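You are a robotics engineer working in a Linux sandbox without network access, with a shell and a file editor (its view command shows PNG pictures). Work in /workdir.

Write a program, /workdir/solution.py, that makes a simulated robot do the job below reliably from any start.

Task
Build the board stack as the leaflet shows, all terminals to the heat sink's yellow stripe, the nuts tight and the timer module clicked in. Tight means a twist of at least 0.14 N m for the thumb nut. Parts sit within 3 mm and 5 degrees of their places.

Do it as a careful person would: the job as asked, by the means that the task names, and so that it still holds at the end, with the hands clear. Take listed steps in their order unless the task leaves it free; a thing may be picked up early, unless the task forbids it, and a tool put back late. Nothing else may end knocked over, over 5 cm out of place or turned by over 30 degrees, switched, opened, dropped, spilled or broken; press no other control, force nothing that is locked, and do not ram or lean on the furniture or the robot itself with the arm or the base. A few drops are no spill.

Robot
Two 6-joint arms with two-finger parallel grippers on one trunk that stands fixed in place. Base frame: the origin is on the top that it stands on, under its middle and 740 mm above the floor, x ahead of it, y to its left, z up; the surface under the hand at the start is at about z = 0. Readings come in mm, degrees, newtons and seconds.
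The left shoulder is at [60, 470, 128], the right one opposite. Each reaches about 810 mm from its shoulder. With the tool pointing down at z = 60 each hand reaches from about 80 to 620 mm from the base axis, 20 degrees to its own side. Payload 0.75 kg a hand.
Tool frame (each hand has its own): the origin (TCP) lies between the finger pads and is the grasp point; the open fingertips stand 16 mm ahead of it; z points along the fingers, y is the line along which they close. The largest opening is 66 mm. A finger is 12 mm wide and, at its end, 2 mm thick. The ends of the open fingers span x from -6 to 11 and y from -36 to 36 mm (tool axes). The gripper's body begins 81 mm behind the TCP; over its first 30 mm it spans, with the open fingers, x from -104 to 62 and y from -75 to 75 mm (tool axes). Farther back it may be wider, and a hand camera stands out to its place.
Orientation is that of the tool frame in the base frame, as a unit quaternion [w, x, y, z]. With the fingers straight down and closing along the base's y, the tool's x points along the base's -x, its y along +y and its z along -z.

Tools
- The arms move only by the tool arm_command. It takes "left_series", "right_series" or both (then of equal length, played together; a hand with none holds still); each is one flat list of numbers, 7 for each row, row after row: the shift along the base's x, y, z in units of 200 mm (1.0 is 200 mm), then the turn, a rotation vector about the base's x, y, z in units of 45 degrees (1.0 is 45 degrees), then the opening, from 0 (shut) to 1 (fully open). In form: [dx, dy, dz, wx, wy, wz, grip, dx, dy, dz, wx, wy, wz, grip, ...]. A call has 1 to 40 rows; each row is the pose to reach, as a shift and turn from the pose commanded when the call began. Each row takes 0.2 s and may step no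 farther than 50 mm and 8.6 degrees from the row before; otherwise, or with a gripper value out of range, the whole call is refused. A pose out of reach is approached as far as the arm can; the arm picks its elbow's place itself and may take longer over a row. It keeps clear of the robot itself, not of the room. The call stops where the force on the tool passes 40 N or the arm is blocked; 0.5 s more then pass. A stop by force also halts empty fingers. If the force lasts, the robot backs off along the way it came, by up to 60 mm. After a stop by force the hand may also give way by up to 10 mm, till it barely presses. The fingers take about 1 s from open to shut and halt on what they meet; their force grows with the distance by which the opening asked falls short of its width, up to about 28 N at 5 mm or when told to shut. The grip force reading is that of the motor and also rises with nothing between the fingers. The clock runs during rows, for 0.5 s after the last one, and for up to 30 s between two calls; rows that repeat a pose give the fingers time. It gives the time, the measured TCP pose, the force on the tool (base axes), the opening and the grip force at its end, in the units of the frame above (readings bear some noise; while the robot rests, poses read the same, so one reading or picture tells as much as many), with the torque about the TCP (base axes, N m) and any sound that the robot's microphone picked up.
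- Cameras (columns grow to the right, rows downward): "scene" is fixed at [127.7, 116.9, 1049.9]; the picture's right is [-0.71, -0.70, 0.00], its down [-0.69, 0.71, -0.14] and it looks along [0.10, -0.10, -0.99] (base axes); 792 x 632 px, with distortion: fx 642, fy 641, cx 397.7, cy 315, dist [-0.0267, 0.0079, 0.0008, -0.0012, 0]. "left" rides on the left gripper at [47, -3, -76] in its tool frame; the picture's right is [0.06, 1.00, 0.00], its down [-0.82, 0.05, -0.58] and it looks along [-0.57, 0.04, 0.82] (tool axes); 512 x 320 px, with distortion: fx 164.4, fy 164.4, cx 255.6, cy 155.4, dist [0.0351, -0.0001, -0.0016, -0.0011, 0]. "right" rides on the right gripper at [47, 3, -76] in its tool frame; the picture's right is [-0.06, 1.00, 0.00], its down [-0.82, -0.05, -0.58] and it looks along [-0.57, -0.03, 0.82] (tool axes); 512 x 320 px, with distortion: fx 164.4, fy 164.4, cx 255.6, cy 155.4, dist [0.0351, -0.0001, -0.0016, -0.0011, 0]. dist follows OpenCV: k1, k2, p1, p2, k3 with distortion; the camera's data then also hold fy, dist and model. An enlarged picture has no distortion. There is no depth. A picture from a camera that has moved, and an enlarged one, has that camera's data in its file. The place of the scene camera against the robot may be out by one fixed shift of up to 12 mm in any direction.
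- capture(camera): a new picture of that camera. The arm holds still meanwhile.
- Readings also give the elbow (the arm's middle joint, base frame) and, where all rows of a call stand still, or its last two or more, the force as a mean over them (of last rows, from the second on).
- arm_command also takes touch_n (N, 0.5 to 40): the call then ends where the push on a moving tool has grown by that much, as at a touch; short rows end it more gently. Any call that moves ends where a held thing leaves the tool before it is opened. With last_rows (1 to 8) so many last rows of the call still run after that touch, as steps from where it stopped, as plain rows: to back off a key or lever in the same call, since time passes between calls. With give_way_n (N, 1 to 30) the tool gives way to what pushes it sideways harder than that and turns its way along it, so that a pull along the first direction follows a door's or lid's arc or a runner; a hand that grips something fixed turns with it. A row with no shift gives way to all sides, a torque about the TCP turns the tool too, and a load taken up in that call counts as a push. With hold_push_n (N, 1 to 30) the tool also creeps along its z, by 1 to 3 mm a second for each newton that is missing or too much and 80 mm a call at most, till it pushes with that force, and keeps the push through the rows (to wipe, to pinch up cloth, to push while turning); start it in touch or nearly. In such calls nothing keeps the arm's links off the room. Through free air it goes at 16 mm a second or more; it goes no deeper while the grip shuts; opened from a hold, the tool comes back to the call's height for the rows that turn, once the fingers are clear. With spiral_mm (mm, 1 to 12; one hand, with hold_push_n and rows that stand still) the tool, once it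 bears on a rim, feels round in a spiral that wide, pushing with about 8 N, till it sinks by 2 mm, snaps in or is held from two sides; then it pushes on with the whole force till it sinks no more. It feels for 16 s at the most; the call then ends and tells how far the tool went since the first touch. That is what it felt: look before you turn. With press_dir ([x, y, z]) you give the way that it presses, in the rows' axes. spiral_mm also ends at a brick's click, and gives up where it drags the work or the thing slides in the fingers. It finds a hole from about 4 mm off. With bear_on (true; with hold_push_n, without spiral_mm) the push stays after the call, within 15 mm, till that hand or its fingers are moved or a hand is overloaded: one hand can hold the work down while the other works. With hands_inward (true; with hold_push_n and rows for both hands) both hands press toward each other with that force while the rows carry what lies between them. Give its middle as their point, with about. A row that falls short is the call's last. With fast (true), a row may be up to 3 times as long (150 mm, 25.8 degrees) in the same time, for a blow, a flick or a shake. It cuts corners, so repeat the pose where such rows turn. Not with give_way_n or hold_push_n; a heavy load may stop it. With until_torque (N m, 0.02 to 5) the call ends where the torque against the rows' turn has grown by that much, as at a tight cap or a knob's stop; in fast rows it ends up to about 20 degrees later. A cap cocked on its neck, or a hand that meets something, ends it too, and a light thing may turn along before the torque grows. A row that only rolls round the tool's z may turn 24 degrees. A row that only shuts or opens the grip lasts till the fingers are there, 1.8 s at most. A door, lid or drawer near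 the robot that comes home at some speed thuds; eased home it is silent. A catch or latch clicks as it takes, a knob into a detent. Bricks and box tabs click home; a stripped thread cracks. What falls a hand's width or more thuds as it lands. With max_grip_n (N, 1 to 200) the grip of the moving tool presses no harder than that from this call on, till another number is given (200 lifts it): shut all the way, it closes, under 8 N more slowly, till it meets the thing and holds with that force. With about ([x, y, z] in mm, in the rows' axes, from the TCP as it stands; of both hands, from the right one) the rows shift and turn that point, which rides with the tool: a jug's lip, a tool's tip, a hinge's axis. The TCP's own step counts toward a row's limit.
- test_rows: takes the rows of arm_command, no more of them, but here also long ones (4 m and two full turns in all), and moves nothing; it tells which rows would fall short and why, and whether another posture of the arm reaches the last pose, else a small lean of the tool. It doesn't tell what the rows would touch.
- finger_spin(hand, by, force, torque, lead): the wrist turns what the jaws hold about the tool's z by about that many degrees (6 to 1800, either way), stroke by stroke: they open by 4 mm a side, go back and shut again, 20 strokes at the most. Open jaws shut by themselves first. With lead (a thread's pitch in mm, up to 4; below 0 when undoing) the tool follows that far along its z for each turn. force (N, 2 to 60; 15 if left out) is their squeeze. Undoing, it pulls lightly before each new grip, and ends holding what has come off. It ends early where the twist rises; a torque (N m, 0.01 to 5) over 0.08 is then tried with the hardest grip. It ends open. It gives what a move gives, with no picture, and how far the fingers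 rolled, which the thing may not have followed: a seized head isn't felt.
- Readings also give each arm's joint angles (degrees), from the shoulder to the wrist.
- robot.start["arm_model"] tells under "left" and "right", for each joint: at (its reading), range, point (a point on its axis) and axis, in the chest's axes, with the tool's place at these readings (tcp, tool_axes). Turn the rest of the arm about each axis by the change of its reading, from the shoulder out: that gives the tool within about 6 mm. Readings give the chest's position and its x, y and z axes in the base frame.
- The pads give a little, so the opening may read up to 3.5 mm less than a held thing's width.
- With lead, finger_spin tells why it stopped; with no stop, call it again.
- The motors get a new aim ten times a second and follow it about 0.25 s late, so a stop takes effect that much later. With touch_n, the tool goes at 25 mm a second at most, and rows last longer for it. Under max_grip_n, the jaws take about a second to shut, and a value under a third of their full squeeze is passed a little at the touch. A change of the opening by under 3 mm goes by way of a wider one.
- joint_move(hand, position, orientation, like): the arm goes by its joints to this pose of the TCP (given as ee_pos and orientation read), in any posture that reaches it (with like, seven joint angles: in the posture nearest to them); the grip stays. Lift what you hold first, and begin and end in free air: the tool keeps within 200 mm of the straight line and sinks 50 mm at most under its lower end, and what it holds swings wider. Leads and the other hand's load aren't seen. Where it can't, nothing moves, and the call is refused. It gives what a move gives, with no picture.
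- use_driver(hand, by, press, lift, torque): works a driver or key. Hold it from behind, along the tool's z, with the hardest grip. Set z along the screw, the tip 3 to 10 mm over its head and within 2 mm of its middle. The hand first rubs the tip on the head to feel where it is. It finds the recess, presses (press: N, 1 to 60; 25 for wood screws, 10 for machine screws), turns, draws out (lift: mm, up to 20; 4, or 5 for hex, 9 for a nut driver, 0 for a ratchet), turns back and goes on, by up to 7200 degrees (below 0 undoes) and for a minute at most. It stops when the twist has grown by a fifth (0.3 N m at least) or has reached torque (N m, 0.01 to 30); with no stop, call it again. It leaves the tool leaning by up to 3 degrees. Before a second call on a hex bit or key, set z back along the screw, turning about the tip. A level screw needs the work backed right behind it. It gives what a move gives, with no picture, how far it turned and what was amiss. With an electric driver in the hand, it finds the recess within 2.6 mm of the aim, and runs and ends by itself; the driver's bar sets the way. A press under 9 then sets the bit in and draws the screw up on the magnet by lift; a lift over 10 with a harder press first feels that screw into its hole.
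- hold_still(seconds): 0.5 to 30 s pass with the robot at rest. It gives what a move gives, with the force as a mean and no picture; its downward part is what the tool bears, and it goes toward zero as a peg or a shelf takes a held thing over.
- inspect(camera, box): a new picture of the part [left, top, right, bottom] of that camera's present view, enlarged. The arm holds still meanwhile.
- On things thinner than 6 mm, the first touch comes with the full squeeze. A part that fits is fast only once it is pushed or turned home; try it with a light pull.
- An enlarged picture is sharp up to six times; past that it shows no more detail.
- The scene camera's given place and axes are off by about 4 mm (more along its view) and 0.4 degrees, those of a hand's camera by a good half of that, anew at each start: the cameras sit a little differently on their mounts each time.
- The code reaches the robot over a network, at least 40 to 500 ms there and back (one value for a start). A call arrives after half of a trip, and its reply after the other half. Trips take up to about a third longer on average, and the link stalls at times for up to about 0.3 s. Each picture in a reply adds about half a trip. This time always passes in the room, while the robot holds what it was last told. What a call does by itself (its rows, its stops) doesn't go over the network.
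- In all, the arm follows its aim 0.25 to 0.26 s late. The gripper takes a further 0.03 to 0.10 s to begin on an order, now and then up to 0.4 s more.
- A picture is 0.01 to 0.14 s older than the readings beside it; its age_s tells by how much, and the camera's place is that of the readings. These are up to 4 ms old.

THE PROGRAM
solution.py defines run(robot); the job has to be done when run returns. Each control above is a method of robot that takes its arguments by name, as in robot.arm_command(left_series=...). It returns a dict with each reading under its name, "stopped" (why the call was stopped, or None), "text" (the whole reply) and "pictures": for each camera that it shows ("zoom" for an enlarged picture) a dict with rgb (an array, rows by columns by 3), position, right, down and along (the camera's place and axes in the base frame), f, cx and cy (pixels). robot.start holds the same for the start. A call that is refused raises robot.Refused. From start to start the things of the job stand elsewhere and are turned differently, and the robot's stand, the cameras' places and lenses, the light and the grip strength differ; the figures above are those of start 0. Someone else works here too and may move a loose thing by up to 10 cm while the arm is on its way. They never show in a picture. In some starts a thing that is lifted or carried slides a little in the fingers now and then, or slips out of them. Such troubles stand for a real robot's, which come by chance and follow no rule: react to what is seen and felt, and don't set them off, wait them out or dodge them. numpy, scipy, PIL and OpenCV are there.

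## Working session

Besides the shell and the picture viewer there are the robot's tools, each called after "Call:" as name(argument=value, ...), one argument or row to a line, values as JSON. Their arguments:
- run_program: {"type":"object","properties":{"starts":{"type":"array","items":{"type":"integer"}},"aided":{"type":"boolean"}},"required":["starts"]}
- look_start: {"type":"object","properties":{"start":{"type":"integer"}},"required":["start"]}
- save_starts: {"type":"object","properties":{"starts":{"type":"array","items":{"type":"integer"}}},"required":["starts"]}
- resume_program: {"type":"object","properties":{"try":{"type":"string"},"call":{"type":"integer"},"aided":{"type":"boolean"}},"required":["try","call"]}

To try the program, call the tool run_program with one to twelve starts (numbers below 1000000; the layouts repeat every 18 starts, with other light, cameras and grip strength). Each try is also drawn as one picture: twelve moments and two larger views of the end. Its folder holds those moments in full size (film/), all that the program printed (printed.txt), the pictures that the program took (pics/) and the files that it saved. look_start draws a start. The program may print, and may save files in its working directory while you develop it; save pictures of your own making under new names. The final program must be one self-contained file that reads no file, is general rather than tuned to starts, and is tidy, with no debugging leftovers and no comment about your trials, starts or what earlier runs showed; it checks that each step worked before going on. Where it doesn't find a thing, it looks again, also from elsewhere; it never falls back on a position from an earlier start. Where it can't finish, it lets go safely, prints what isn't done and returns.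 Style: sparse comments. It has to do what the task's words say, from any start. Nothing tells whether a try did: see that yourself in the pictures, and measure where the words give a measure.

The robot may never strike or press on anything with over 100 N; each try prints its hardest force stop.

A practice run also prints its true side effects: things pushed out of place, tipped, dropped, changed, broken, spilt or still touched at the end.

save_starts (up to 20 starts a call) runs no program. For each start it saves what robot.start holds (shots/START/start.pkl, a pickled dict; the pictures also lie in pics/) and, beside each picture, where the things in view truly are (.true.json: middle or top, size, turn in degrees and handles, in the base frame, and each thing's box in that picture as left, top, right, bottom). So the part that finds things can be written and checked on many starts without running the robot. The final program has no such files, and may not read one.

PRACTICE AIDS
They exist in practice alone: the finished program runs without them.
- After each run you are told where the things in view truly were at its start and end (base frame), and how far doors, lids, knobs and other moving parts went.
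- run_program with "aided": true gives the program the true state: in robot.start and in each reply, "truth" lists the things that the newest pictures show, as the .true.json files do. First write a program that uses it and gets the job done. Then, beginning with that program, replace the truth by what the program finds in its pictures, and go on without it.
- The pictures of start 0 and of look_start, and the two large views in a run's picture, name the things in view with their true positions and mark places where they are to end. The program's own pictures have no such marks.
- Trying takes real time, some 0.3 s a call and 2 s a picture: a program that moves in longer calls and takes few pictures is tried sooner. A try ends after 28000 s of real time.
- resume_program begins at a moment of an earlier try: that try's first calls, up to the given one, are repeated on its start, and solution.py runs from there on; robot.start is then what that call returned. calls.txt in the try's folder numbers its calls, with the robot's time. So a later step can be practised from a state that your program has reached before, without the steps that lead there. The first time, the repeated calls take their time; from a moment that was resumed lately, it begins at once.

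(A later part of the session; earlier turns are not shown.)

```bash
cd /workdir; cat src/40_kin.py src/45_arm.py
```

```text
# ---------------------------------------------------------------- arms

class Chain:
    """An arm's kinematics. Its angles: azimuth, shoulder, elbow, forearm roll, wrist, tool roll."""

    def __init__(self, start, hand):
        model, moving = start["arm_model"][hand], [0, 1, 3, 4, 5, 6]
        chest = pose(start["chest position"], np.array(start["chest axes"]).T)
        point = apply(chest, model["point"])[moving]
        axis = np.array(model["axis"])[moving] @ chest[:3, :3].T
        tool = chest @ pose(model["tcp"], Rotation.from_matrix(np.array(model["tool_axes"]).T).as_matrix())
        self.shoulder = point[1]
        self.length = norm([point[2] - point[1], point[4] - point[2], tool[:3, 3] - point[4]], axis=1)
        q = self.angles(tool)
        side = np.cross(EZ, point[4] - point[1])
        sign = np.sign((axis * [EZ, side, side, point[4] - point[2], side, tool[:3, 2]]).sum(1))
        room = np.radians(np.array(model["range"]) - np.array(model["at"])[:, None])[moving]
        self.limits = np.sort(q[:, None] + sign[:, None] * room)

    def angles(self, T):
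        a, b, c = self.length
        w = T[:3, 3] - c * T[:3, 2] - self.shoulder
        elbow = np.arccos(np.clip((w @ w - a * a - b * b) / (2 * a * b), -1, 1))
        azimuth = np.arctan2(w[1], w[0])
        lift = np.arctan2(norm(w[:2]), w[2]) - np.arctan2(b * np.sin(elbow), a + b * np.cos(elbow))
        W = (rot(EZ * azimuth) @ rot(EY * (lift + elbow))).T @ T[:3, :3]
        return np.array([azimuth, lift, elbow, np.arctan2(W[1, 2], W[0, 2]),
                         np.arccos(np.clip(W[2, 2], -1, 1)), np.arctan2(W[2, 1], -W[2, 0])])

    def room(self, q):
        """The degrees left to the nearest end of a joint's range."""
        return np.degrees(np.minimum(q - self.limits[:, 0], self.limits[:, 1] - q).min())

    def tool(self, q):
        base = rot(EZ * q[0])
        elbow = self.shoulder + (base @ rot(EY * q[1]))[:, 2] * self.length[0]
        R = base @ rot(EY * (q[1] + q[2]))
        wrist = elbow + R[:, 2] * self.length[1]
        R = R @ rot(EZ * q[3]) @ rot(EY * q[4]) @ rot(EZ * q[5])
        return pose(wrist + R[:, 2] * self.length[2], R)


class Calibration:
    """Where the tool truly is at given joint readings: an offset at each joint, one at the
    arm's stand and one at the tool, learnt from sightings of the heat sink."""

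    SPREAD = np.r_[np.radians([1, 0.5, 0.5, 3, 3, 2]), 14, 14, 3, np.radians([0.5] * 3), 1, 1, 2, np.radians([0.5] * 3)]
    NOISE = np.r_[[0.3] * 3, np.radians([0.1] * 3)]

    def __init__(self, chain):
        self.chain, self.x, self.sightings = chain, np.zeros(18), []
        self.stand, self.tip = self.ends(self.x)

    def ends(self, x):
        return nudged(pose(self.chain.shoulder), x[6:12]) @ pose(-self.chain.shoulder), nudged(pose(), x[12:])

    def tool(self, q, x=None):
        stand, tip = (self.stand, self.tip) if x is None else self.ends(x)
        return stand @ self.chain.tool(q + (self.x if x is None else x)[:6]) @ tip

    def angles(self, T):
        return self.chain.angles(inv(self.stand) @ T @ inv(self.tip)) - self.x[:6]

    def learn(self, q, fit, sink):
        believed = self.tool(q)
        lever = np.eye(6)
        lever[:3, 3:] = np.cross(np.eye(3), believed[:3, 3] - fit.T[:3, 3]).T
        weight = np.linalg.inv(lever @ np.linalg.solve(fit.info, lever.T) + np.diag(self.NOISE ** 2))
        slope = np.array([offset(self.tool(q, self.x + d), believed) for d in np.diag(self.SPREAD) / 100]).T * 100
        self.sightings.append((q, sink @ inv(fit.T) @ believed, slope, weight))
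        for step in range(3):
            A, b = np.eye(18), -self.x / self.SPREAD
            for at, T, J, W in self.sightings:
                miss = offset(T, self.tool(at))
                W = W / (1 + miss @ W @ miss / 40 * (step > 0))
                A, b = A + J.T @ W @ J, b + J.T @ W @ miss
            self.x = self.x + np.linalg.solve(A, b) * self.SPREAD
            self.stand, self.tip = self.ends(self.x)


class Arm:
    """One arm with its camera. Poses are true ones; the joints' sag and friction are allowed for."""

    FRICTION = np.radians([0.22, 1.2, 0.6, 0.25, 0.35, 0.3])
    SHAKE = np.outer(np.linspace(2.0, 0.6, 8) * (-1) ** np.arange(1, 9), FRICTION * [1, 1, -1, 1, 1, 1])

    def __init__(self, robot, hand):
        self.robot, self.hand = robot, hand
        self.chain = Chain(robot.start, hand)
        self.model = Calibration(self.chain)
        self.opening, self.held, self.table, self.sounds = FULL_OPENING, None, None, []
        self.note(robot.start)
        self.sent = self.command(self.q)
        self.stated_mount = self.mount = inv(self.chain.tool(self.q)) @ camera_pose(robot.start["pictures"][hand])
        self.lens = straightened(robot.start["pictures"][hand])
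        self.slack, self.unsure = 0.75 * self.FRICTION, 0.6

    @property
    def T(self):
        return self.model.tool(self.q)

    def note(self, reply):
        w, x, y, z = reply[self.hand + "_orientation"]
        self.q = self.chain.angles(pose(reply[self.hand + "_ee_pos"], Rotation.from_quat([x, y, z, w]).as_matrix()))
        self.gap, self.torque, self.reply = reply[self.hand + "_finger_gap"], reply[self.hand + "_ft_torque"][2], reply
        self.sounds.append(reply.get("heard"))

    def zone_gap(self, X):
        """How far the points lie outside the zone round this arm's stand, which the robot keeps clear."""
        core = np.abs(X - self.chain.shoulder * (1, 1, 0)) - (21, 21, 52)
        return norm(np.maximum(core, 0), axis=-1) - 93

    def zone_room(self, T):
        if self.zone_gap(T[:3, 3]) > 200:
            return 99
        balls = gripper_balls(FULL_OPENING)[2:]
        return (self.zone_gap(apply(self.chain.tool(self.model.angles(T)), balls[:, :3])) - balls[:, 3]).min()

    def strain(self, T):
        """How awkward the pose is for the arm; infinite out of reach."""
        q = self.model.angles(T)
        _, _, elbow, twist, wrist, roll = np.degrees(q)
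        if self.chain.room(q) < 6 or abs(roll) > 163 or elbow < 22 or wrist < 15 or abs(twist) > 100:
            return np.inf
        excess = np.array([(58 - elbow) / 12, (40 - wrist) / 12, (wrist - 102) / 12, abs(twist) / 70,
                           (18 - self.zone_room(T)) / 4.5])
        return np.square(np.maximum(excess, 0)).sum()

    def within_reach(self, T):
        """T, drawn towards the shoulder where the arm would be stretched, or away where it would be cramped."""
        inward = unit((self.chain.shoulder - T[:3, 3]) * (1, 1, 0))
        for _ in range(60):
            _, _, elbow, _, wrist, _ = np.degrees(self.model.angles(T))
            if elbow < 32:
                T = shifted(T, 4 * inward)
            elif self.zone_room(T) < 10:
                T = shifted(T, -4 * inward)
            elif wrist > 120:
                T = shifted(T, -4 * inward - 2 * EZ)
            else:
                break
        return T

    def command(self, q):
        """The pose to ask for, so that the arm sags to these angles."""
        upper, fore = np.sin([q[1], q[1] + q[2]]) * (1.27 if self.held and self.held.kind.is_board else 1)
        return self.chain.tool(q - np.radians([0, 0.37 * upper + 0.85 * fore, 0.55 * fore, 0, 0, 0]))

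    def play(self, qs, opening=None, **options):
        """Sends the joint angles as rows; tells why the call stopped, if it did."""
        openings = np.broadcast_to(self.opening if opening is None else opening, len(qs))
        rows, last = [], np.zeros(6)
        for q, gap in zip(qs, openings):
            x = offset(self.command(q), self.sent)
            if norm(x[3:] - last[3:]) > np.pi:
                x[3:] -= 2 * np.pi * unit(x[3:])
            parts = max(norm(x[:3] - last[:3]) / 49, norm(x[3:] - last[3:]) / 0.148) / (3 if options.get("fast") else 1)
            rows += [np.r_[row, gap] for row in np.linspace(last, x, int(parts) + 2)[1:]]
            last = x
        if len(rows) > 40:
            raise Trouble("the arm is too far from where it should be")
        return self.send(rows, **options)

    def send(self, rows, **options):
        series = np.array(rows) / [*[200] * 3, *[np.pi / 4] * 3, FULL_OPENING]
        self.note(self.robot.arm_command(**{self.hand + "_series": series.ravel().tolist()}, **options))
        self.opening = rows[-1][6]
        self.sent = nudged(self.sent, rows[-1][:6])
        stopped = self.reply["stopped"] or next((key for key in self.reply if "out of reach" in key), None)
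        if stopped or "hold_push_n" in options:
            self.sent, self.unsure = self.command(self.q), 1.5
        if self.held and (self.gap < min(self.held.kind.widths) - 6 or "left the tool" in str(stopped)):
            part, self.held = self.held, None
            raise Slip(part.kind)
        return stopped

    def anchor(self, expected):
        """Corrects the pose believed to be commanded, as the joints rest off the expected angles."""
        trust = 1 if np.abs(self.q - expected).max() > np.radians(2.5) else self.unsure / (1 + self.unsure)
        self.sent = self.chain.tool(self.chain.angles(self.sent) + trust * (self.q - expected))
        self.unsure = trust + 0.015

    def arrive(self, goal):
        """After a stop, the next move through free air tells roughly what pose is commanded."""
        if self.unsure > 1:
            off = self.q - self.model.angles(goal)
            self.sent = self.chain.tool(self.chain.angles(self.sent) + off - np.clip(off, -self.FRICTION / 2, self.FRICTION / 2))
            self.unsure = 1

    def leading(self, qs):
        """The angles moved ahead, each joint's way, by the play that friction gives it."""
        steps = np.diff([self.q, *qs], axis=0)
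        lead, out = np.zeros(6), []
        for q, step in zip(qs, steps):
            lead = np.clip(lead + step / np.radians(0.06), -1, 1)
            out.append(q + lead * self.slack)
        return out

    def line(self, goal, step):
        x = offset(goal, self.T)
        n = int(max(norm(x[:3]), 200 * norm(x[3:])) / step) + 1
        return [self.model.angles(nudged(self.T, x * k)) for k in np.linspace(0, 1, min(n, 30) + 1)[1:]]

    def glide(self, goal, step=15, opening=None, **options):
        """Goes straight to goal, by step mm a row."""
        qs = self.leading(self.line(goal, step))
        return self.play([*qs, qs[-1]], opening, **options)

    def descend(self, goal):
        """Glides down through free air from a settled pose, and learns the joints' play from where it ends."""
        q = self.model.angles(goal)
        way = np.sign(q - self.q) * (np.abs(q - self.q) > np.radians(0.4))
        self.glide(goal, 8)
        self.slack = np.clip(self.slack - 0.2 * way * (self.q - q), 0.3 * self.FRICTION, 1.3 * self.FRICTION)

    def settle(self, goal, miss=lambda: 0, tries=4):
        """Shakes the friction out of the joints till the tool rests at goal, with miss() under 1."""
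        q = self.model.angles(goal)
        for _ in range(tries):
            if self.play([*self.line(goal, 30)[:-1], *(q + self.SHAKE), q]):
                raise Trouble("the arm was stopped on its way")
            self.anchor(q)
            if miss() < 1:
                break
            self.unsure += 0.1

    def miss(self, goal, within, axes=None):
        """How far the tool is from goal, as a share of what is allowed along each of its axes."""
        return norm(offset(self.T, goal)[:3] @ (goal[:3, :3] if axes is None else axes) / within)

    def reach(self, goal, within):
        """Settles at goal unless the tool is near enough; tells the miss."""
        if self.miss(goal, within) > 1:
            self.settle(goal, lambda: self.miss(goal, within))
        return self.miss(goal, within)

    def line_up(self, goal, within):
        """Settles at goal before a descent, which will not mend a miss across the arm's plane."""
        self.settle(goal, lambda: self.miss(goal, (4, within, 10), rot(EZ * self.q[0])))

    def grip(self, opening):
        self.send([np.r_[np.zeros(6), opening]])

    def bear_down(self, push, rows, **options):
        self.send([np.r_[np.zeros(6), self.opening]] * rows, hold_push_n=push, **options)

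    def seek(self, push, width):
        """Bears down and feels round for the way in, then pushes on till the part sinks no more."""
        self.bear_down(push, 5, spiral_mm=width, press_dir=[0, 0, -1])

    def spin(self, by):
        """Turns the held part about the line from the wrist through it."""
        hand = self.chain.length[2] * self.sent[:3, 2]
        axis = unit(hand + self.sent[:3, :3] @ apply(self.model.tip, self.held.p))
        self.send([np.r_[turn(axis, a) @ hand - hand, axis * np.radians(a), self.opening]
                   for a in np.linspace(0, by, int(abs(by) / 20) + 2)[1:]], fast=True)

    def wait(self, seconds):
        self.note(self.robot.hold_still(seconds=seconds))

    def bend(self):
        """Gets a straight elbow bent the right way, which rows cannot be relied on to do."""
        change = np.array([0, -32, 50, 0, -18, 0])
        goal, like = self.command(self.q + np.radians(change)), self.reply[self.hand + "_joint angles"] + np.insert(change, 2, 0)
        self.note(self.robot.joint_move(hand=self.hand, position=goal[:3, 3].tolist(), like=like.tolist(),
                                        orientation=np.roll(Rotation.from_matrix(goal[:3, :3]).as_quat(), 1).tolist()))
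        self.sent, self.unsure = goal, 0.6

    def blockers(self):
        hidden = [(fingers_shape(self.gap), self.T, 0.3)]
        return hidden + ([(self.held.kind.shape, self.T @ self.held.T, 2)] if self.held else [])

    def look(self, points, blockers=()):
        """An enlarged view that takes in the points."""
        uv = View.pixels(self.lens, self.T @ self.mount, points)
        size = np.array(self.lens["rgb"].shape[1::-1])
        low, high = np.clip(uv.min(0), 0, size), np.clip(uv.max(0), 0, size)
        span = size * np.clip(((high - low) / size).max(), 1 / 6, 1)
        corner = np.clip((low + high - span) / 2, 0, size - span)
        reply = self.robot.inspect(camera=self.hand, box=[int(v) for v in (*corner, *(corner + span))])
        picture = reply["pictures"]["zoom"]
        self.sounds.append(reply.get("heard"))
        self.q = self.chain.angles(camera_pose(picture) @ inv(self.stated_mount))
        return View(picture, self.T @ self.mount, [*self.blockers(), *blockers])

    def find_fingers(self):
        """Corrects the camera's place on the hand by where it sees the fingertips."""
        shape = fingertips_shape(self.gap)
        view = self.look(apply(self.T, around(FINGERTIP, (12, self.gap / 2 + 16, 8))))
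        view.blockers = []
        starts = [view.slide(shape, shifted(self.T, d * view.T[:3, 2]), 7) for d in (0, -4, 4, -8, 8, -12, 12)]
        fits = [Fit([view], shape, self.T, (8, 8, 8, 0.02, 0.02, 1), 2, T, view.T[:3, :3]) for T in starts]
        fit = max(fits, key=lambda f: f.share)
        if fit.share > 0.65:
            self.mount = inv(fit.T) @ view.T
        return fit.share > 0.8


class Wrench:
    """The fingers round a thumb nut, turning about its stud in strokes that keep off the board's fittings."""

    REACH, LOOSE, LIGHT, FIRM = 45, 26.0, 17.5, 13.0

    def __init__(self, arm, seat, flip):
        self.arm, self.axis = arm, seat @ pose(4 * EZ, turn(EZ, flip) @ DOWN)
        # The tool leans so that the wrist lies on the stud's axis: shoulder and elbow then stand still.
        pads, wrist = np.array([3.2, 0, 13]), apply(inv(arm.model.tip), -arm.chain.length[2] * EZ)
        self.hold = pose(R=swing(unit(pads - wrist), EZ)) @ pose(-pads)

    def at(self, degrees):
        return self.axis @ pose(R=turn(EZ, degrees)) @ self.hold

    def sweep(self, plan, **options):
        """Goes by rows of angle and opening; tells why the call stopped, if it did."""
        angles, openings = zip(*plan)
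        stopped = self.arm.play([self.arm.model.angles(self.at(a)) for a in angles], openings, fast=True, **options)
        if self.arm.gap < min(openings[-1], self.LIGHT) + 0.7:
            raise Trouble("the fingers lost the thumb nut")
        return stopped

    def engage(self):
        self.arm.settle(shifted(self.at(self.REACH), 20 * EZ))
        self.arm.descend(self.at(self.REACH))
        self.arm.settle(self.at(self.REACH))

    def recentre(self):
        """Sets the fingers anew if they have wandered; tells the angle at which they stand."""
        now = np.clip(heading((inv(self.axis) @ self.arm.T)[:3, 0]), -self.REACH, self.REACH)
        if self.arm.miss(self.at(now), (2.4, 2.4, 3)) > 1:
            self.arm.grip(self.LOOSE + 4)
            self.arm.reach(self.at(now), (1.3, 1.3, 2.2))
        return now

    def run_down(self, turns):
        """Spins the nut with a light grip, by a little less than so many turns."""
        back = np.linspace(self.REACH, -self.REACH, 5)
        for _ in range(int((turns - 0.3) / 0.85)):
            self.recentre()
            if self.sweep(4 * ([(a, self.LOOSE) for a in back] + [(a, self.LIGHT) for a in -back])):
                break

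    def take_hold(self, degrees, opening):
        self.sweep([(a, self.LOOSE) for a in np.linspace(self.recentre(), degrees, 5)[[0, 0, 1, 2, 3, 4]]] + [(degrees, opening)])

    def twist(self):
        """Turns the nut with the firmest grip; gives the twist that it took, less the wrist's friction."""
        self.take_hold(-36, 0)
        readings = []
        for a in range(-32, 1, 4):
            self.sweep([(a, 0)])
            readings.append(self.arm.torque)
        self.sweep([(a, 0) for a in (8, 16, 24, 32)])
        return np.mean(sorted(readings)[-2:]) - 0.03

    def make_tight(self):
        twists = 0
        for _ in range(24):
            self.take_hold(-self.REACH, self.FIRM)
            stroke = [(a, self.FIRM) for a in np.linspace(-self.REACH, self.REACH, 7)[1:]]
            if self.sweep(stroke, until_torque=0.09) or self.arm.torque > 0.12:
                if self.twist() > TIGHT:
                    return True
                twists += 1
                if twists == 6:
                    break
        return False
```

```bash
cd /workdir; cat src/50_world.py; cat dev/hooks.py dev/exp1.py dev/mkresume.py; cat tmp/t3.py
```

```text
# ---------------------------------------------------------------- the workplace

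class World:
    """What is known of the table: the fixed things, the stack so far and the loose parts."""

    def __init__(self, sink, shoulders):
        self.sink, self.stack, self.leaflet = sink, Shape(), None
        self.stands, self.base = stands_shape(shoulders), pose()
        self.parts, self.mistakes = [], []
        self.bare = np.zeros(len(TABLE), bool)

    def fixed(self):
        """Shapes with their poses and the distance to keep from them."""
        return [(SINK, self.sink, 2), (self.stack, self.sink, 2), (LEAFLET, self.leaflet, 14),
                (self.stands, self.base, 12), (WALL, self.sink, 25)]

    def possible(self, view, X):
        """Whether something seen at these points can be a loose part."""
        hidden = [shape.hides(apply(inv(T), X), apply(inv(T), view.T[:3, 3]), 0) for shape, T, _ in self.fixed()]
        return self.open_table(X) & ~np.any(hidden, 0)

    def open_table(self, X):
        on_bench = (np.abs(apply(inv(self.sink), X)[:, :2]) + 25 < BENCH_HALF).all(1)
        back, aside, _ = apply(inv(self.leaflet), X).T
        return on_bench & ((back < -12) | (np.abs(aside) > 212 + back / 5))

    def take_in(self, colours):
        """Brings the loose parts up to date with a view; gives those that it shows."""
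        view, shown = colours.view, []
        bare = colours.share(colours.bare, TABLE)
        self.bare = np.where(np.isnan(bare), self.bare, bare == 1)
        for new in colours.parts(lambda X: self.possible(view, X)):
            same = [p for p in self.parts if p.kind is new.kind and p not in shown]
            apart = [norm(view.at_height(view.project(new.p), p.p[2]) - p.p) for p in same]
            if same and min(apart) < (45 if new.kind.is_board else 18):
                old = same[np.argmin(apart)]
                if not old.fitted or min(apart) > (16 if new.kind.is_board else 6):
                    old.T, old.fitted = new.T, False
                new = old
            elif not any(p.kind.widths > new.kind.widths and p.hides(new.p, view) for p in self.parts):
                self.parts.append(new)
            else:
                continue
            shown.append(new)
        self.parts = [p for p in self.parts if p.fitted or p in shown or not any(other.covers(p) for other in shown)]
        return shown

    def landing(self, view, p):
        """Where the view's line of sight to the table at p first comes down on something."""
        X = np.array([view.at_height(view.project(p), z) for z in range(120, 0, -3)])
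        things = [f[:2] for f in self.fixed()[:2]] + [(part.kind.shape, part.T) for part in self.parts if part.kind.is_board]
        touches = np.any([shape.depth(apply(inv(T), X)) < 1.5 for shape, T in things], 0)
        return X[touches.argmax()] if touches.any() else p

    def doubt(self, part):
        wrong = sum(kind is part.kind and norm((p - part.p)[:2]) < 15 for kind, p in self.mistakes)
        return 6 * part.tries + (0 if part.fitted else 1 + 20 * wrong)

    def gaps(self, tool, balls, but=None):
        """How far the tool's balls are from each thing nearby, with the distance wanted."""
        balls = np.c_[apply(tool, balls[:, :3]), balls[:, 3]]
        near = [p for p in self.parts if p is not but
                and (norm(balls[:, :3] - p.p, axis=1) - balls[:, 3]).min() < p.kind.radius + 20]
        things = self.fixed() + [(p.kind.shape, p.T, 5) for p in near]
        gaps = [((shape.depth(apply(inv(T), balls[:, :3])) - balls[:, 3]).min(), wanted) for shape, T, wanted in things]
        bulky = balls[:, 3] > 12
        return np.array(gaps + [((balls[bulky, 2] - balls[bulky, 3]).min(), 22)])

    def crowding(self, T, gap, but=None):
        """A cost for the gripper being near other things."""
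        have, wanted = self.gaps(T, gripper_balls(round(gap)), but).T
        return (6 * np.clip(1 - have / wanted, 0, 1) ** 2 + 6 * np.maximum(-have, 0)).sum()

    def headroom(self, X):
        """How far these points must rise to clear the studs, if they are over the heat sink."""
        over = SINK.depth(apply(inv(self.sink), X * (1, 1, 0))) < 5
        return STUD_TOP + 20 - X[:, 2].min() if over.any() else 0

    def hover(self, arm, T):
        """The nearest pose at or over T that is in reach and has room for the open fingers."""
        for rise in range(0, 120, 10):
            over = arm.within_reach(shifted(T, rise * EZ))
            if self.gaps(over, gripper_balls(FULL_OPENING))[:, 0].min() > 12:
                return over
        return arm.within_reach(T)

    def route(self, arm, goal):
        """Joint angles along an arc to goal that keeps clear of everything known, and the room at each."""
        balls = gripper_balls(round(arm.gap))
        if arm.held:
            balls = np.vstack([balls, np.c_[apply(arm.held.T, arm.held.kind.hull), np.zeros(len(arm.held.kind.hull))]])

        def room(T):
            X = apply(T, balls[:, :3])
            return np.array([self.gaps(T, balls)[:, 0].min(), X[:, 2].min(), min(arm.zone_room(T), arm.zone_gap(X[2:]).min())])

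        start, q = arm.T, arm.model.angles(goal)
        distance = norm(goal[:3, 3] - start[:3, 3])
        length = max(distance, 230 * np.abs(q - arm.q).max())
        s = np.linspace(0, 1, int(length / 22) + 4)
        swung = np.array([arm.model.tool(arm.q + k * (q - arm.q)) for k in s])
        growth = distance * np.array([0.3, 1.0, 0.3])
        needed = np.minimum((22, 64, 30), np.minimum(room(start) + np.outer(s, growth), room(goal) + np.outer(1 - s, growth)) - 2)
        line = start[:3, 3] + np.outer(s, goal[:3, 3] - start[:3, 3])
        inward = unit((arm.chain.shoulder - line) * (1, 1, 0))
        best = -np.inf, None, None
        least_rise = min(norm((goal - start)[:2, 3]) / 4, 35) * (line[:, 2].min() < 180)
        bulges = itertools.product(least_rise + np.array([0, 30, 70, 120]), (0, 40, 100, 180, -30, -70), (0, 50, 110))
        for rise, pull, ahead in sorted(bulges, key=norm):
            X = line if pull >= 0 else swung[:, :3, 3]
            X = X + (rise * EZ + (pull if pull >= 0 else pull + 30) * inward + ahead * EX) * np.sqrt(4 * s * (1 - s))[:, None]
            path = [pose(p, T[:3, :3]) for p, T in zip(X, swung)]
            qs = np.array([arm.model.angles(T) for T in path])
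            if np.abs(np.diff(qs, axis=0)).max() > 0.8 or qs[1:, 2].min() < 0.3:
                continue
            if min(map(arm.chain.room, qs)) < min(3, arm.chain.room(arm.q), arm.chain.room(q)) - 0.5:
                continue
            rooms = np.array([room(T) for T in path])
            spare = (rooms - needed).min()
            if spare > best[0]:
                best = spare, qs, rooms[:, 0]
            if spare >= 0:
                break
        if best[0] < -14:
            raise Trouble("there is no free way for the arm")
        return best[1:]

    def free_spots(self, reach):
        """Places on the table with nothing within reach mm."""
        columns = len(np.unique(TABLE[:, 0]))
        bare = cv2.medianBlur(self.bare.reshape(-1, columns).astype(np.uint8), 3)
        clear = cv2.distanceTransform(np.pad(bare, 1), cv2.DIST_L2, 3)[1:-1, 1:-1] * CELL > reach
        X = TABLE.reshape(-1, columns, 3)[::4, ::4][clear[::4, ::4]]
        for shape, T in [f[:2] for f in self.fixed()] + [(p.kind.shape, p.T) for p in self.parts]:
            X = X[shape.depth(apply(inv(T), X)) > reach]
        return X[X[:, 0] > 20]


def grasp(kind, T, spin, lean):
    """The tool's pose on a part at T: spun about the part's axis, leaning about the line of closing."""
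    R = T[:3, :3] @ turn(EZ, spin) @ turn(EY, lean) @ DOWN
    pads = FINGERTIP - (0.8, 0, 5)
    point = kind.grip * (1, 1, np.cos(np.radians(lean))) if kind is SPACER else kind.grip
    point = point + kind.is_board * 0.06 * abs(lean) * EZ
    tool = pose(apply(T, point) - R @ pads, R)
    floor = apply(T, kind.hull)[:, 2].min() + 2
    return shifted(tool, EZ * max(floor - apply(tool, around(FINGERTIP, (5, 0, 0)))[:, 2].min(), 0))


def at_rest(kind, T):
    """The pose nearest to T in which a part rests on the table."""
    R = T[:3, :3]
    if kind.is_round and abs(R[2, 2]) < 0.7:
        R = swing(R[:, 2], unit(R[:, 2] * (1, 1, 0))) @ R
    else:
        up = R[:, 2 if kind.is_board else np.abs(R[2]).argmax()]
        R = swing(up * np.sign(up[2]), EZ) @ R
    return pose((*T[:2, 3], -(kind.hull @ R[2]).min()), R)


def equivalent_poses(kind, T):
    """The poses that a part at T cannot be told from; a round part lying down gets a level y axis."""
    if kind.is_round and abs(T[2, 2]) < 0.8:
        y = unit(np.cross(EZ, T[:3, 2]))
        T = pose(T[:3, 3], np.c_[np.cross(y, T[:3, 2]), y, T[:3, 2]])
    return [T, T @ pose(R=turn(EY, 180))] if kind is SPACER else [T]


class Move:
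    """A way to carry a part: the arm and its tool's pose at either end."""

    def __init__(self, cost=np.inf, arm=None, pick=None, put=None, width=0):
        self.cost, self.arm, self.pick, self.put, self.width = cost, arm, pick, put, width
        self.stopover = False


class Planner:
    def __init__(self, world, arms):
        self.world, self.arms = world, arms

    def awkwardness(self, arm, tool, rise, gap, but=None):
        """A cost for working with the tool at this pose, and so far above it."""
        high = shifted(tool, rise * EZ)
        cost = max(arm.strain(tool), arm.strain(high))
        if cost < np.inf:
            cost += self.world.crowding(tool, gap, but) + self.world.crowding(high, gap, but) / 2
        return cost

    def holds(self, arm, part, T, lean, rise):
        """For each spin with which the arm can hold the part at T and lift it by rise: cost, spin, tool pose."""
        kind, found = part.kind, []
        gap = min(kind.widths[1] + kind.room, FULL_OPENING)
        for spin in kind.spins:
            tool = grasp(kind, T, spin, lean)
            if tool[2, 2] < -0.4 and abs(tool[2, 1]) < (0.2 if kind.is_round else 0.5):
                found.append((self.awkwardness(arm, tool, rise, gap, part), spin, tool))
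        return [hold for hold in found if hold[0] < np.inf]

    def direct(self, part, T, goal, clutter=lambda tool, gap: 0):
        """The best way to bring the part from T to goal in one grasp."""
        kind, best = part.kind, Move()
        on_stack = goal[2, 3] > SINK_TOP
        rise = max(STUD_TOP + kind.foot - goal[2, 3], 6) + 8 if on_stack else 20
        tilts = [angle(P[:3, 2], EZ) for P in (T, goal)]
        middle = 45 * round(sum(min(t, 180 - t) if kind is SPACER else t for t in tilts) / 90)
        leans = [middle + d for d in ((0, 10, -10, 20, -20) if middle else (0, 10, 20, 30))]
        if kind is NUT and on_stack:
            leans = [0]
        for lean, sign, arm in itertools.product(leans, (1, -1), self.arms):
            base = ((lean - middle) / 16) ** 2
            if kind is SPACER:  # seen end on, its tilt in the fingers cannot be measured
                base += (max(22 - angle(turn(EY, sign * lean) @ DOWN @ (arm.mount[:3, 3] - FINGERTIP), EZ), 0) / 6) ** 2
            if base + 1 >= best.cost or (lean, sign) == (0, -1):
                continue
            picks = [hold for P in equivalent_poses(kind, T) for hold in self.holds(arm, part, P, sign * lean, 30)]
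            puts = self.holds(arm, part, goal, sign * lean, rise) if picks else []
            rolls = [arm.chain.limits[5, 0] if kind is NUT and on_stack else arm.model.angles(tool)[5] for _, _, tool in puts]
            for first, spin, pick in picks:
                width, roll = kind.width(turn(EZ, spin)[:, 1]), arm.model.angles(pick)[5]
                first += base + clutter(pick, width + kind.room) + 0.4 * abs(roll - arm.q[5])
                for (second, end_spin, put), end_roll in zip(puts, rolls):
                    cost = first + second + 0.3 * abs(end_roll - roll)
                    if cost < best.cost and (kind.is_round or spin == end_spin):
                        best = Move(cost, arm, pick, put, width)
        return best

    def handy_spots(self, kind, giver, taker):
        """A few free spots where one arm can lay a part down and the other, or the same, can take it."""
        spots = self.world.free_spots(kind.radius + 24)
        there, back = (norm((spots - arm.chain.shoulder)[:, :2], axis=1) for arm in (giver, taker))
        cost = (np.maximum(there - 480, 0) / 70) ** 2 + (np.maximum(np.abs(back - 410) - 50, 0) / 40) ** 2
        for shape, T, _ in self.world.fixed():
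            cost += (np.maximum(110 - shape.depth(apply(inv(T), spots + 20 * EZ)), 0) / 50) ** 2
        for _ in range(3):
            if np.isfinite(cost).any():
                spot = spots[cost.argmin()]
                cost[norm(spots - spot, axis=1) < 70] = np.inf
                yield spot

    def stopovers(self, part, goal):
        """Poses on the table that bring the part nearer to its goal, or more upright."""
        kind = part.kind
        if part.T[2, 2] < -0.7 and kind is not SPACER:
            R, yaws = turn(EY, 90), range(0, 360, 30)
        else:
            R, yaws = np.eye(3), [0] if kind.is_round else range(0, 360, 45)
        giver, taker = (min(self.arms, key=lambda arm: norm(arm.chain.shoulder - p)) for p in (part.p, goal[:3, 3]))
        return [at_rest(kind, pose(spot, turn(EZ, yaw) @ R)) for spot in self.handy_spots(kind, giver, taker) for yaw in yaws]

    def refuge(self, arm):
        """The handiest pose in which to lay the held part down again."""
        part = arm.held
        rests = [at_rest(part.kind, pose(spot, turn(EZ, yaw) @ (arm.T @ part.T)[:3, :3]))
                 for spot in self.handy_spots(part.kind, arm, arm) for yaw in range(0, 360, 30)]
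        return min([part.home, *rests], key=lambda T: self.awkwardness(arm, T @ inv(part.T), 30, arm.gap + 14)
                   + 0.4 * abs(arm.model.angles(T @ inv(part.T))[5] - arm.q[5]) + 3 * (T is part.home))

    def best(self, part, goal, clutter):
        best = self.direct(part, part.T, goal, clutter)
        for stop in self.stopovers(part, goal) if best.cost > 16 else ():
            move = self.direct(part, part.T, stop, clutter)
            if move.cost + 10 < best.cost:
                onward = goal if stop[2, 2] > 0.7 else pose((*stop[:2, 3], part.kind.foot))
                move.cost += 10 + self.direct(part, stop, onward).cost
                move.stopover = True
                best = min(best, move, key=lambda m: m.cost)
        if not best.arm:
            raise Trouble(f"the {part.kind.name} is out of reach")
        return best



# ================================================================ DEV ONLY
import pickle, time, os
np.set_printoptions(precision=2, suppress=True, linewidth=220)
LOG = []
CLOCK = [0.0]
LINES = []
def say(*a):
    LINES.append(f"{CLOCK[0]:6.1f} c{len(LOG)-1} " + " ".join(f"{x:.2f}" if isinstance(x, float) else str(x) for x in a))
def deg(x): return np.r_[x[:3], np.degrees(x[3:])]
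class Spy:
    def __init__(s, robot):
        s.robot, s.start, s.Refused = robot, robot.start, robot.Refused
        LOG.append(('start', {}, robot.start))
    def __getattr__(s, name):
        def call(**k):
            if CLOCK[0] > 1650 and not hasattr(Spy, 'late'):
                Spy.late = True
                raise Lost('dev time limit')
            r = getattr(s.robot, name)(**k)
            LOG.append((name, k, r))
            if 't' in r: CLOCK[0] = r['t']
            if r.get('stopped'): say('STOPPED', name, r['stopped'])
            if any('out of reach' in key for key in r): say('STOPPED short', [v for key, v in r.items() if 'out of reach' in key])
            for l in r['text'].split('\n'):
                if l.startswith(('sound', 'heard')): say('SOUND', l)
            return r
        return call
VIEWS = []
def wrap_method(cls, name, after):
    if not hasattr(cls, name): return
    old = getattr(cls, name)
    def new(self, *a, **k):
        r = old(self, *a, **k)
        after(self, r, *a, **k)
        return r
    setattr(cls, name, new)
def _looked(arm, view, *a, **k):
    view.call = len(LOG) - 1
    VIEWS.append(dict(call=view.call, hand=arm.hand, T=view.T, tool=arm.T, gap=arm.gap, table=arm.table, held=arm.held and (arm.held.kind.name, arm.held.T.copy()), q=arm.q))
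wrap_method(Arm, 'look', _looked)
wrap_method(Calibration, 'learn', lambda m, r, q, fit, sink: say('sink', fit.share, fit.count, 'off', deg(offset(fit.T, sink)), 'res', deg(offset(m.sightings[-1][1], m.tool(q)))))
wrap_method(Arm, 'find_fingers', lambda a, r: say('fingers', a.hand, r, a.mount[:3, 3] - a.stated_mount[:3, 3]))
wrap_method(Arm, 'settle', lambda a, r, goal, *x, **k: say('  settle', deg(offset(a.T, goal)).round(1), 'elbow', int(np.degrees(a.q[2]))))
wrap_method(Arm, 'glide', lambda a, r, goal, *x, **k: say('  glide', deg(offset(a.T, goal)).round(1), 'F', a.reply[a.hand + '_ft_force'], 'gap', a.gap))
wrap_method(Job, 'move', lambda j, r, arm, goal, *x, **k: say('  move', arm.hand, goal[:3, 3].round(), deg(offset(arm.T, goal))))
def finish(job):
    state = dict(arms=[(a.model.x, a.model.sightings, a.mount, a.table) for a in job.arms], sink=job.world and job.world.sink, leaflet=job.world and job.world.leaflet)
    pickle.dump((LOG, VIEWS, state), open('log.pkl', 'wb'))
    open('say.txt', 'w').write('\n'.join(LINES) + '\n')
def tr(r):
    return ' '.join(f"{t['name'][:3]}{t['centre']}t{t.get('tilt')}" for t in r.get('truth', []))
def near_truth(p):
    for n, k, r in LOG[::-1][:3]:
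        th = r.get('truth') or []
        if th:
            t = min(th, key=lambda t: norm(np.array(t['centre']) - p))
            return f"TRUTH {t['name']} {t['centre']} yaw {t['yaw']} tilt {t.get('tilt')}"
    return ''
def P(T): return f"{T[:3, 3].round(1)} yaw {heading(T[:3, 0]):.1f} tilt {angle(T[:3, 2], EZ):.1f}"
FITS = []
LASTFIT = []
def shares():
    s = ' '.join(LASTFIT); LASTFIT.clear(); return s
_refit, _fit_part = refit, fit_part
def refit(view, kind, T, *a, **k):
    f = _refit(view, kind, T, *a, **k)
    FITS.append((getattr(view, 'call', 0), kind.name, f.T, f.share))
    LASTFIT.append(f'{f.share:.2f}/{f.count}')
    return f
def fit_part(c, kind, T, *a, **k):
    f = _fit_part(c, kind, T, *a, **k)
    FITS.append((getattr(c.view, 'call', 0), kind.name, f.T if f else T, f.share if f else 0))
    say('  fit_part', kind.name, *((f.share, f.count, P(f.T)) if f else ('NONE', P(T))), near_truth(T[:3, 3]))
    return f
wrap_method(Job, 'plan', lambda j, m, part, *a: say('  plan', part.kind.name, part.p.round(), m.arm.hand, float(m.cost), 'stopover' * m.stopover, 'leans', int(angle(m.pick[:3, 2], -EZ)), int(angle(m.put[:3, 2], -EZ)), m.put[:3, 3].round()))
wrap_method(Arm, 'grip', lambda a, r, g, *x, **k: say('  grip', float(g), '->', a.gap, a.reply[a.hand + '_gripper_force']))
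wrap_method(Job, 'prepare', lambda j, r: say('PREPARED', P(j.world.sink), 'leaflet', P(j.world.leaflet), *[f'{p.kind.name[:3]}{p.p[:2].round()}' for p in j.world.parts]))
wrap_method(World, 'take_in', lambda w, r, c: say('  saw', *[f'{p.kind.name[:3]}{p.p[:2].round()}' for p in r]))
wrap_method(Job, 'scene_view', lambda j, r: say('SCENE'))
wrap_method(Job, 'pinpoint', lambda j, r, arm, kind, goal: say('  pinpoint', deg(offset(r, goal))))
wrap_method(Job, 'check_hold', lambda j, r, arm: say('  held', arm.held.p, 'tilt', angle(arm.held.T[:3, 2], -EZ), 'z', float((arm.T @ arm.held.T)[2, 3]), shares()[:40]))
wrap_method(Job, 'confirm', lambda j, r, arm, kind, goal, *a: say('  confirmed', deg(offset(r, goal)), shares()))
wrap_method(Job, 'examine', lambda j, r, arm, part, *a: say('  examined', P(part.T), shares(), near_truth(part.p)))
wrap_method(Arm, 'bend', lambda a, r: say('BEND', np.degrees(a.q)))
wrap_method(Arm, 'spin', lambda a, r, plan, **k: say('  roll', a.T[:3, 3], 'Tz', a.reply[a.hand + '_ft_torque'][2], 'gap', a.gap, near_truth(a.T[:3, 3] - 10 * EZ)))
_twist = Wrench.twist
def twist(w):
    arm = w.arm; n = len(LOG); r = _twist(w)
    say('  twist', float(r), [x[2][arm.hand + '_ft_torque'][2] for x in LOG[n:]], LOG[-2][2][arm.hand + '_gripper_force'], LOG[-2][2][arm.hand + '_finger_gap'])
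    return r
Wrench.twist = twist
wrap_method(Wrench, 'sweep', lambda w, r, plan, **k: len(plan) > 3 and say('  sweep', len(plan), (inv(w.arm.T) @ w.axis)[:3, 3].round(1), int(heading((inv(w.axis) @ w.arm.T)[:3, 0])), 'Tz', w.arm.torque, 'gap', w.arm.gap, near_truth(w.arm.T[:3, 3] - 10 * EZ)))
_recover = Job.recover
def recover(self, trouble, *a, **k):
    say('TROUBLE', repr(trouble), shares())
    return _recover(self, trouble, *a, **k)
Job.recover = recover
KINDS = {k.name: k for k in (TAN, GREEN, BLUE, SPACER, NUT, TIMER)}
SNAPS = {}
def snapshot(job):
    w = job.world
    return pickle.dumps(dict(arms=[(a.model.x, a.model.sightings, a.mount, a.stated_mount, a.table, a.sent, a.opening, {k: v for k, v in a.lens.items() if k != 'rgb'}, a.chain.__dict__) for a in job.arms], sink=w.sink, leaflet=w.leaflet, base=w.base, bare=np.packbits(w.bare),
        parts=[(p.kind.name, p.T, p.fitted) for p in w.parts], busy=job.busy and job.busy.hand))
_install = Job.install
def install(self, kind, at):
    n = list(steps()).index((kind, at))
    SNAPS[n] = (len(LOG) - 1, snapshot(self))
    say('STEP', n, kind.name, at)
    _install(self, kind, at)
    say('DONE', n, kind.name)
Job.install = install
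def finish(job):
    state = dict(arms=[(a.model.x, a.model.sightings, a.mount, a.table) for a in job.arms], sink=job.world and job.world.sink, leaflet=job.world and job.world.leaflet, fits=FITS, snaps=SNAPS)
    pickle.dump((LOG, VIEWS, state), open('log.pkl', 'wb'))
    open('say.txt', 'w').write('\n'.join(LINES) + '\n')
def run(robot):
    import traceback
    resumed = 'restore' in globals()
    job = restore(Spy(robot)) if resumed else Job(Spy(robot))
    todo = list(steps())[STEP if resumed else 0:][:globals().get('COUNT', 16)]
    try:
        try:
            if not resumed: job.prepare()
            while todo:
                job.install(*todo[0])
                del todo[0]
                if CLOCK[0] > 1800: raise Lost('dev time limit')
        except (Trouble, Lost) as e:
            say('FAILED', repr(e)); print('FAILED', repr(e), len(todo))
        job.withdraw(not todo)
    except Exception as e:
        say(traceback.format_exc()[-1200:])
        print(repr(e))
    finally:
        finish(job)
import sys,pickle,base64
run,step=sys.argv[1],int(sys.argv[2])
LOG,V,st=pickle.load(open(f'/workdir/runs/{run}/log.pkl','rb'))
call,snap=st['snaps'][step]
print('resume at call',call+st.get('base',0))
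open('/workdir/tmp/snap.py','w').write(f'''
import base64
SNAP, STEP = pickle.loads(base64.b64decode({base64.b64encode(snap)!r})), {step}
def restore(robot):
    job = Job.__new__(Job)
    job.robot, job.arms = robot, []
    for hand, (x, sightings, mount, stated, table, sent, opening, lens, chain) in zip(HANDS, SNAP['arms']):
        a = Arm.__new__(Arm)
        a.robot, a.hand, a.chain = robot, hand, Chain.__new__(Chain)
        a.chain.__dict__.update(chain)
        a.model = Calibration(a.chain)
        a.model.x, a.model.sightings = x, sightings
        a.model.stand, a.model.tip = a.model.ends(x)
        a.mount, a.stated_mount, a.table, a.sent, a.opening, a.held, a.slack = mount, stated, table, sent, opening, None, 0.75 * a.FRICTION
        a.lens = dict(lens, rgb=np.zeros((320, 512, 3), np.uint8))
        a.sounds = []; a.unsure = 0.2; a.note(robot.start)
        if {run < '012'}: a.sent = a.command(a.chain.angles(a.sent) + np.radians([0, -0.5, 0.5, 0, 0, 0]))
        job.arms.append(a)
    w = job.world = World(SNAP['sink'], [a.chain.shoulder for a in job.arms])
    w.leaflet, w.bare = SNAP['leaflet'], np.unpackbits(SNAP['bare'])[:len(TABLE)].astype(bool)
    for name, T, fitted in SNAP['parts']:
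        p = Part(KINDS[name], T); p.fitted = fitted; w.parts.append(p)
    for kind, at in list(steps())[:STEP]:
        w.stack.include(kind.shape, at)
    job.planner = Planner(w, job.arms)
    job.busy = SNAP['busy'] and job.arms[HANDS.index(SNAP['busy'])]
    job.clicked = False; job.focus = w.sink[:3, 3]; job.last_try = None; job.searching = iter(()); w.base = SNAP.get('base', pose())
    return job
''')
import sys,re,time; sys.path.insert(0,'dev')
from tools import *
LOG,V,st=load('026_start35')
C=[Job.scene_colours(None,straightened(r['pictures']['scene'])) for n,k,r in LOG if n=='capture']
print(C[1].newcomers(C[0],TAN),C[1].newcomers(C[0],SPACER),C[1].newcomers(C[0],NUT))
ims=[]
for k in (43,53,55,57,59,61):
    v=V[k];v.blockers.append((SINK,st['sink'],.5));c=Colours(v,v.m['table']);t=time.time()
    f=fit_part(c,TAN,pose((345,5,50)))
    print(k,f and (f.share,f.count,f.T[:3,3],heading(f.T[:3,0]),angle(f.T[:3,2],EZ)),time.time()-t)
    ims.append(draw(v,[(TAN.shape,f.T)] if f else []))
mont(ims,'tmp/a.png',3,0.8)
```

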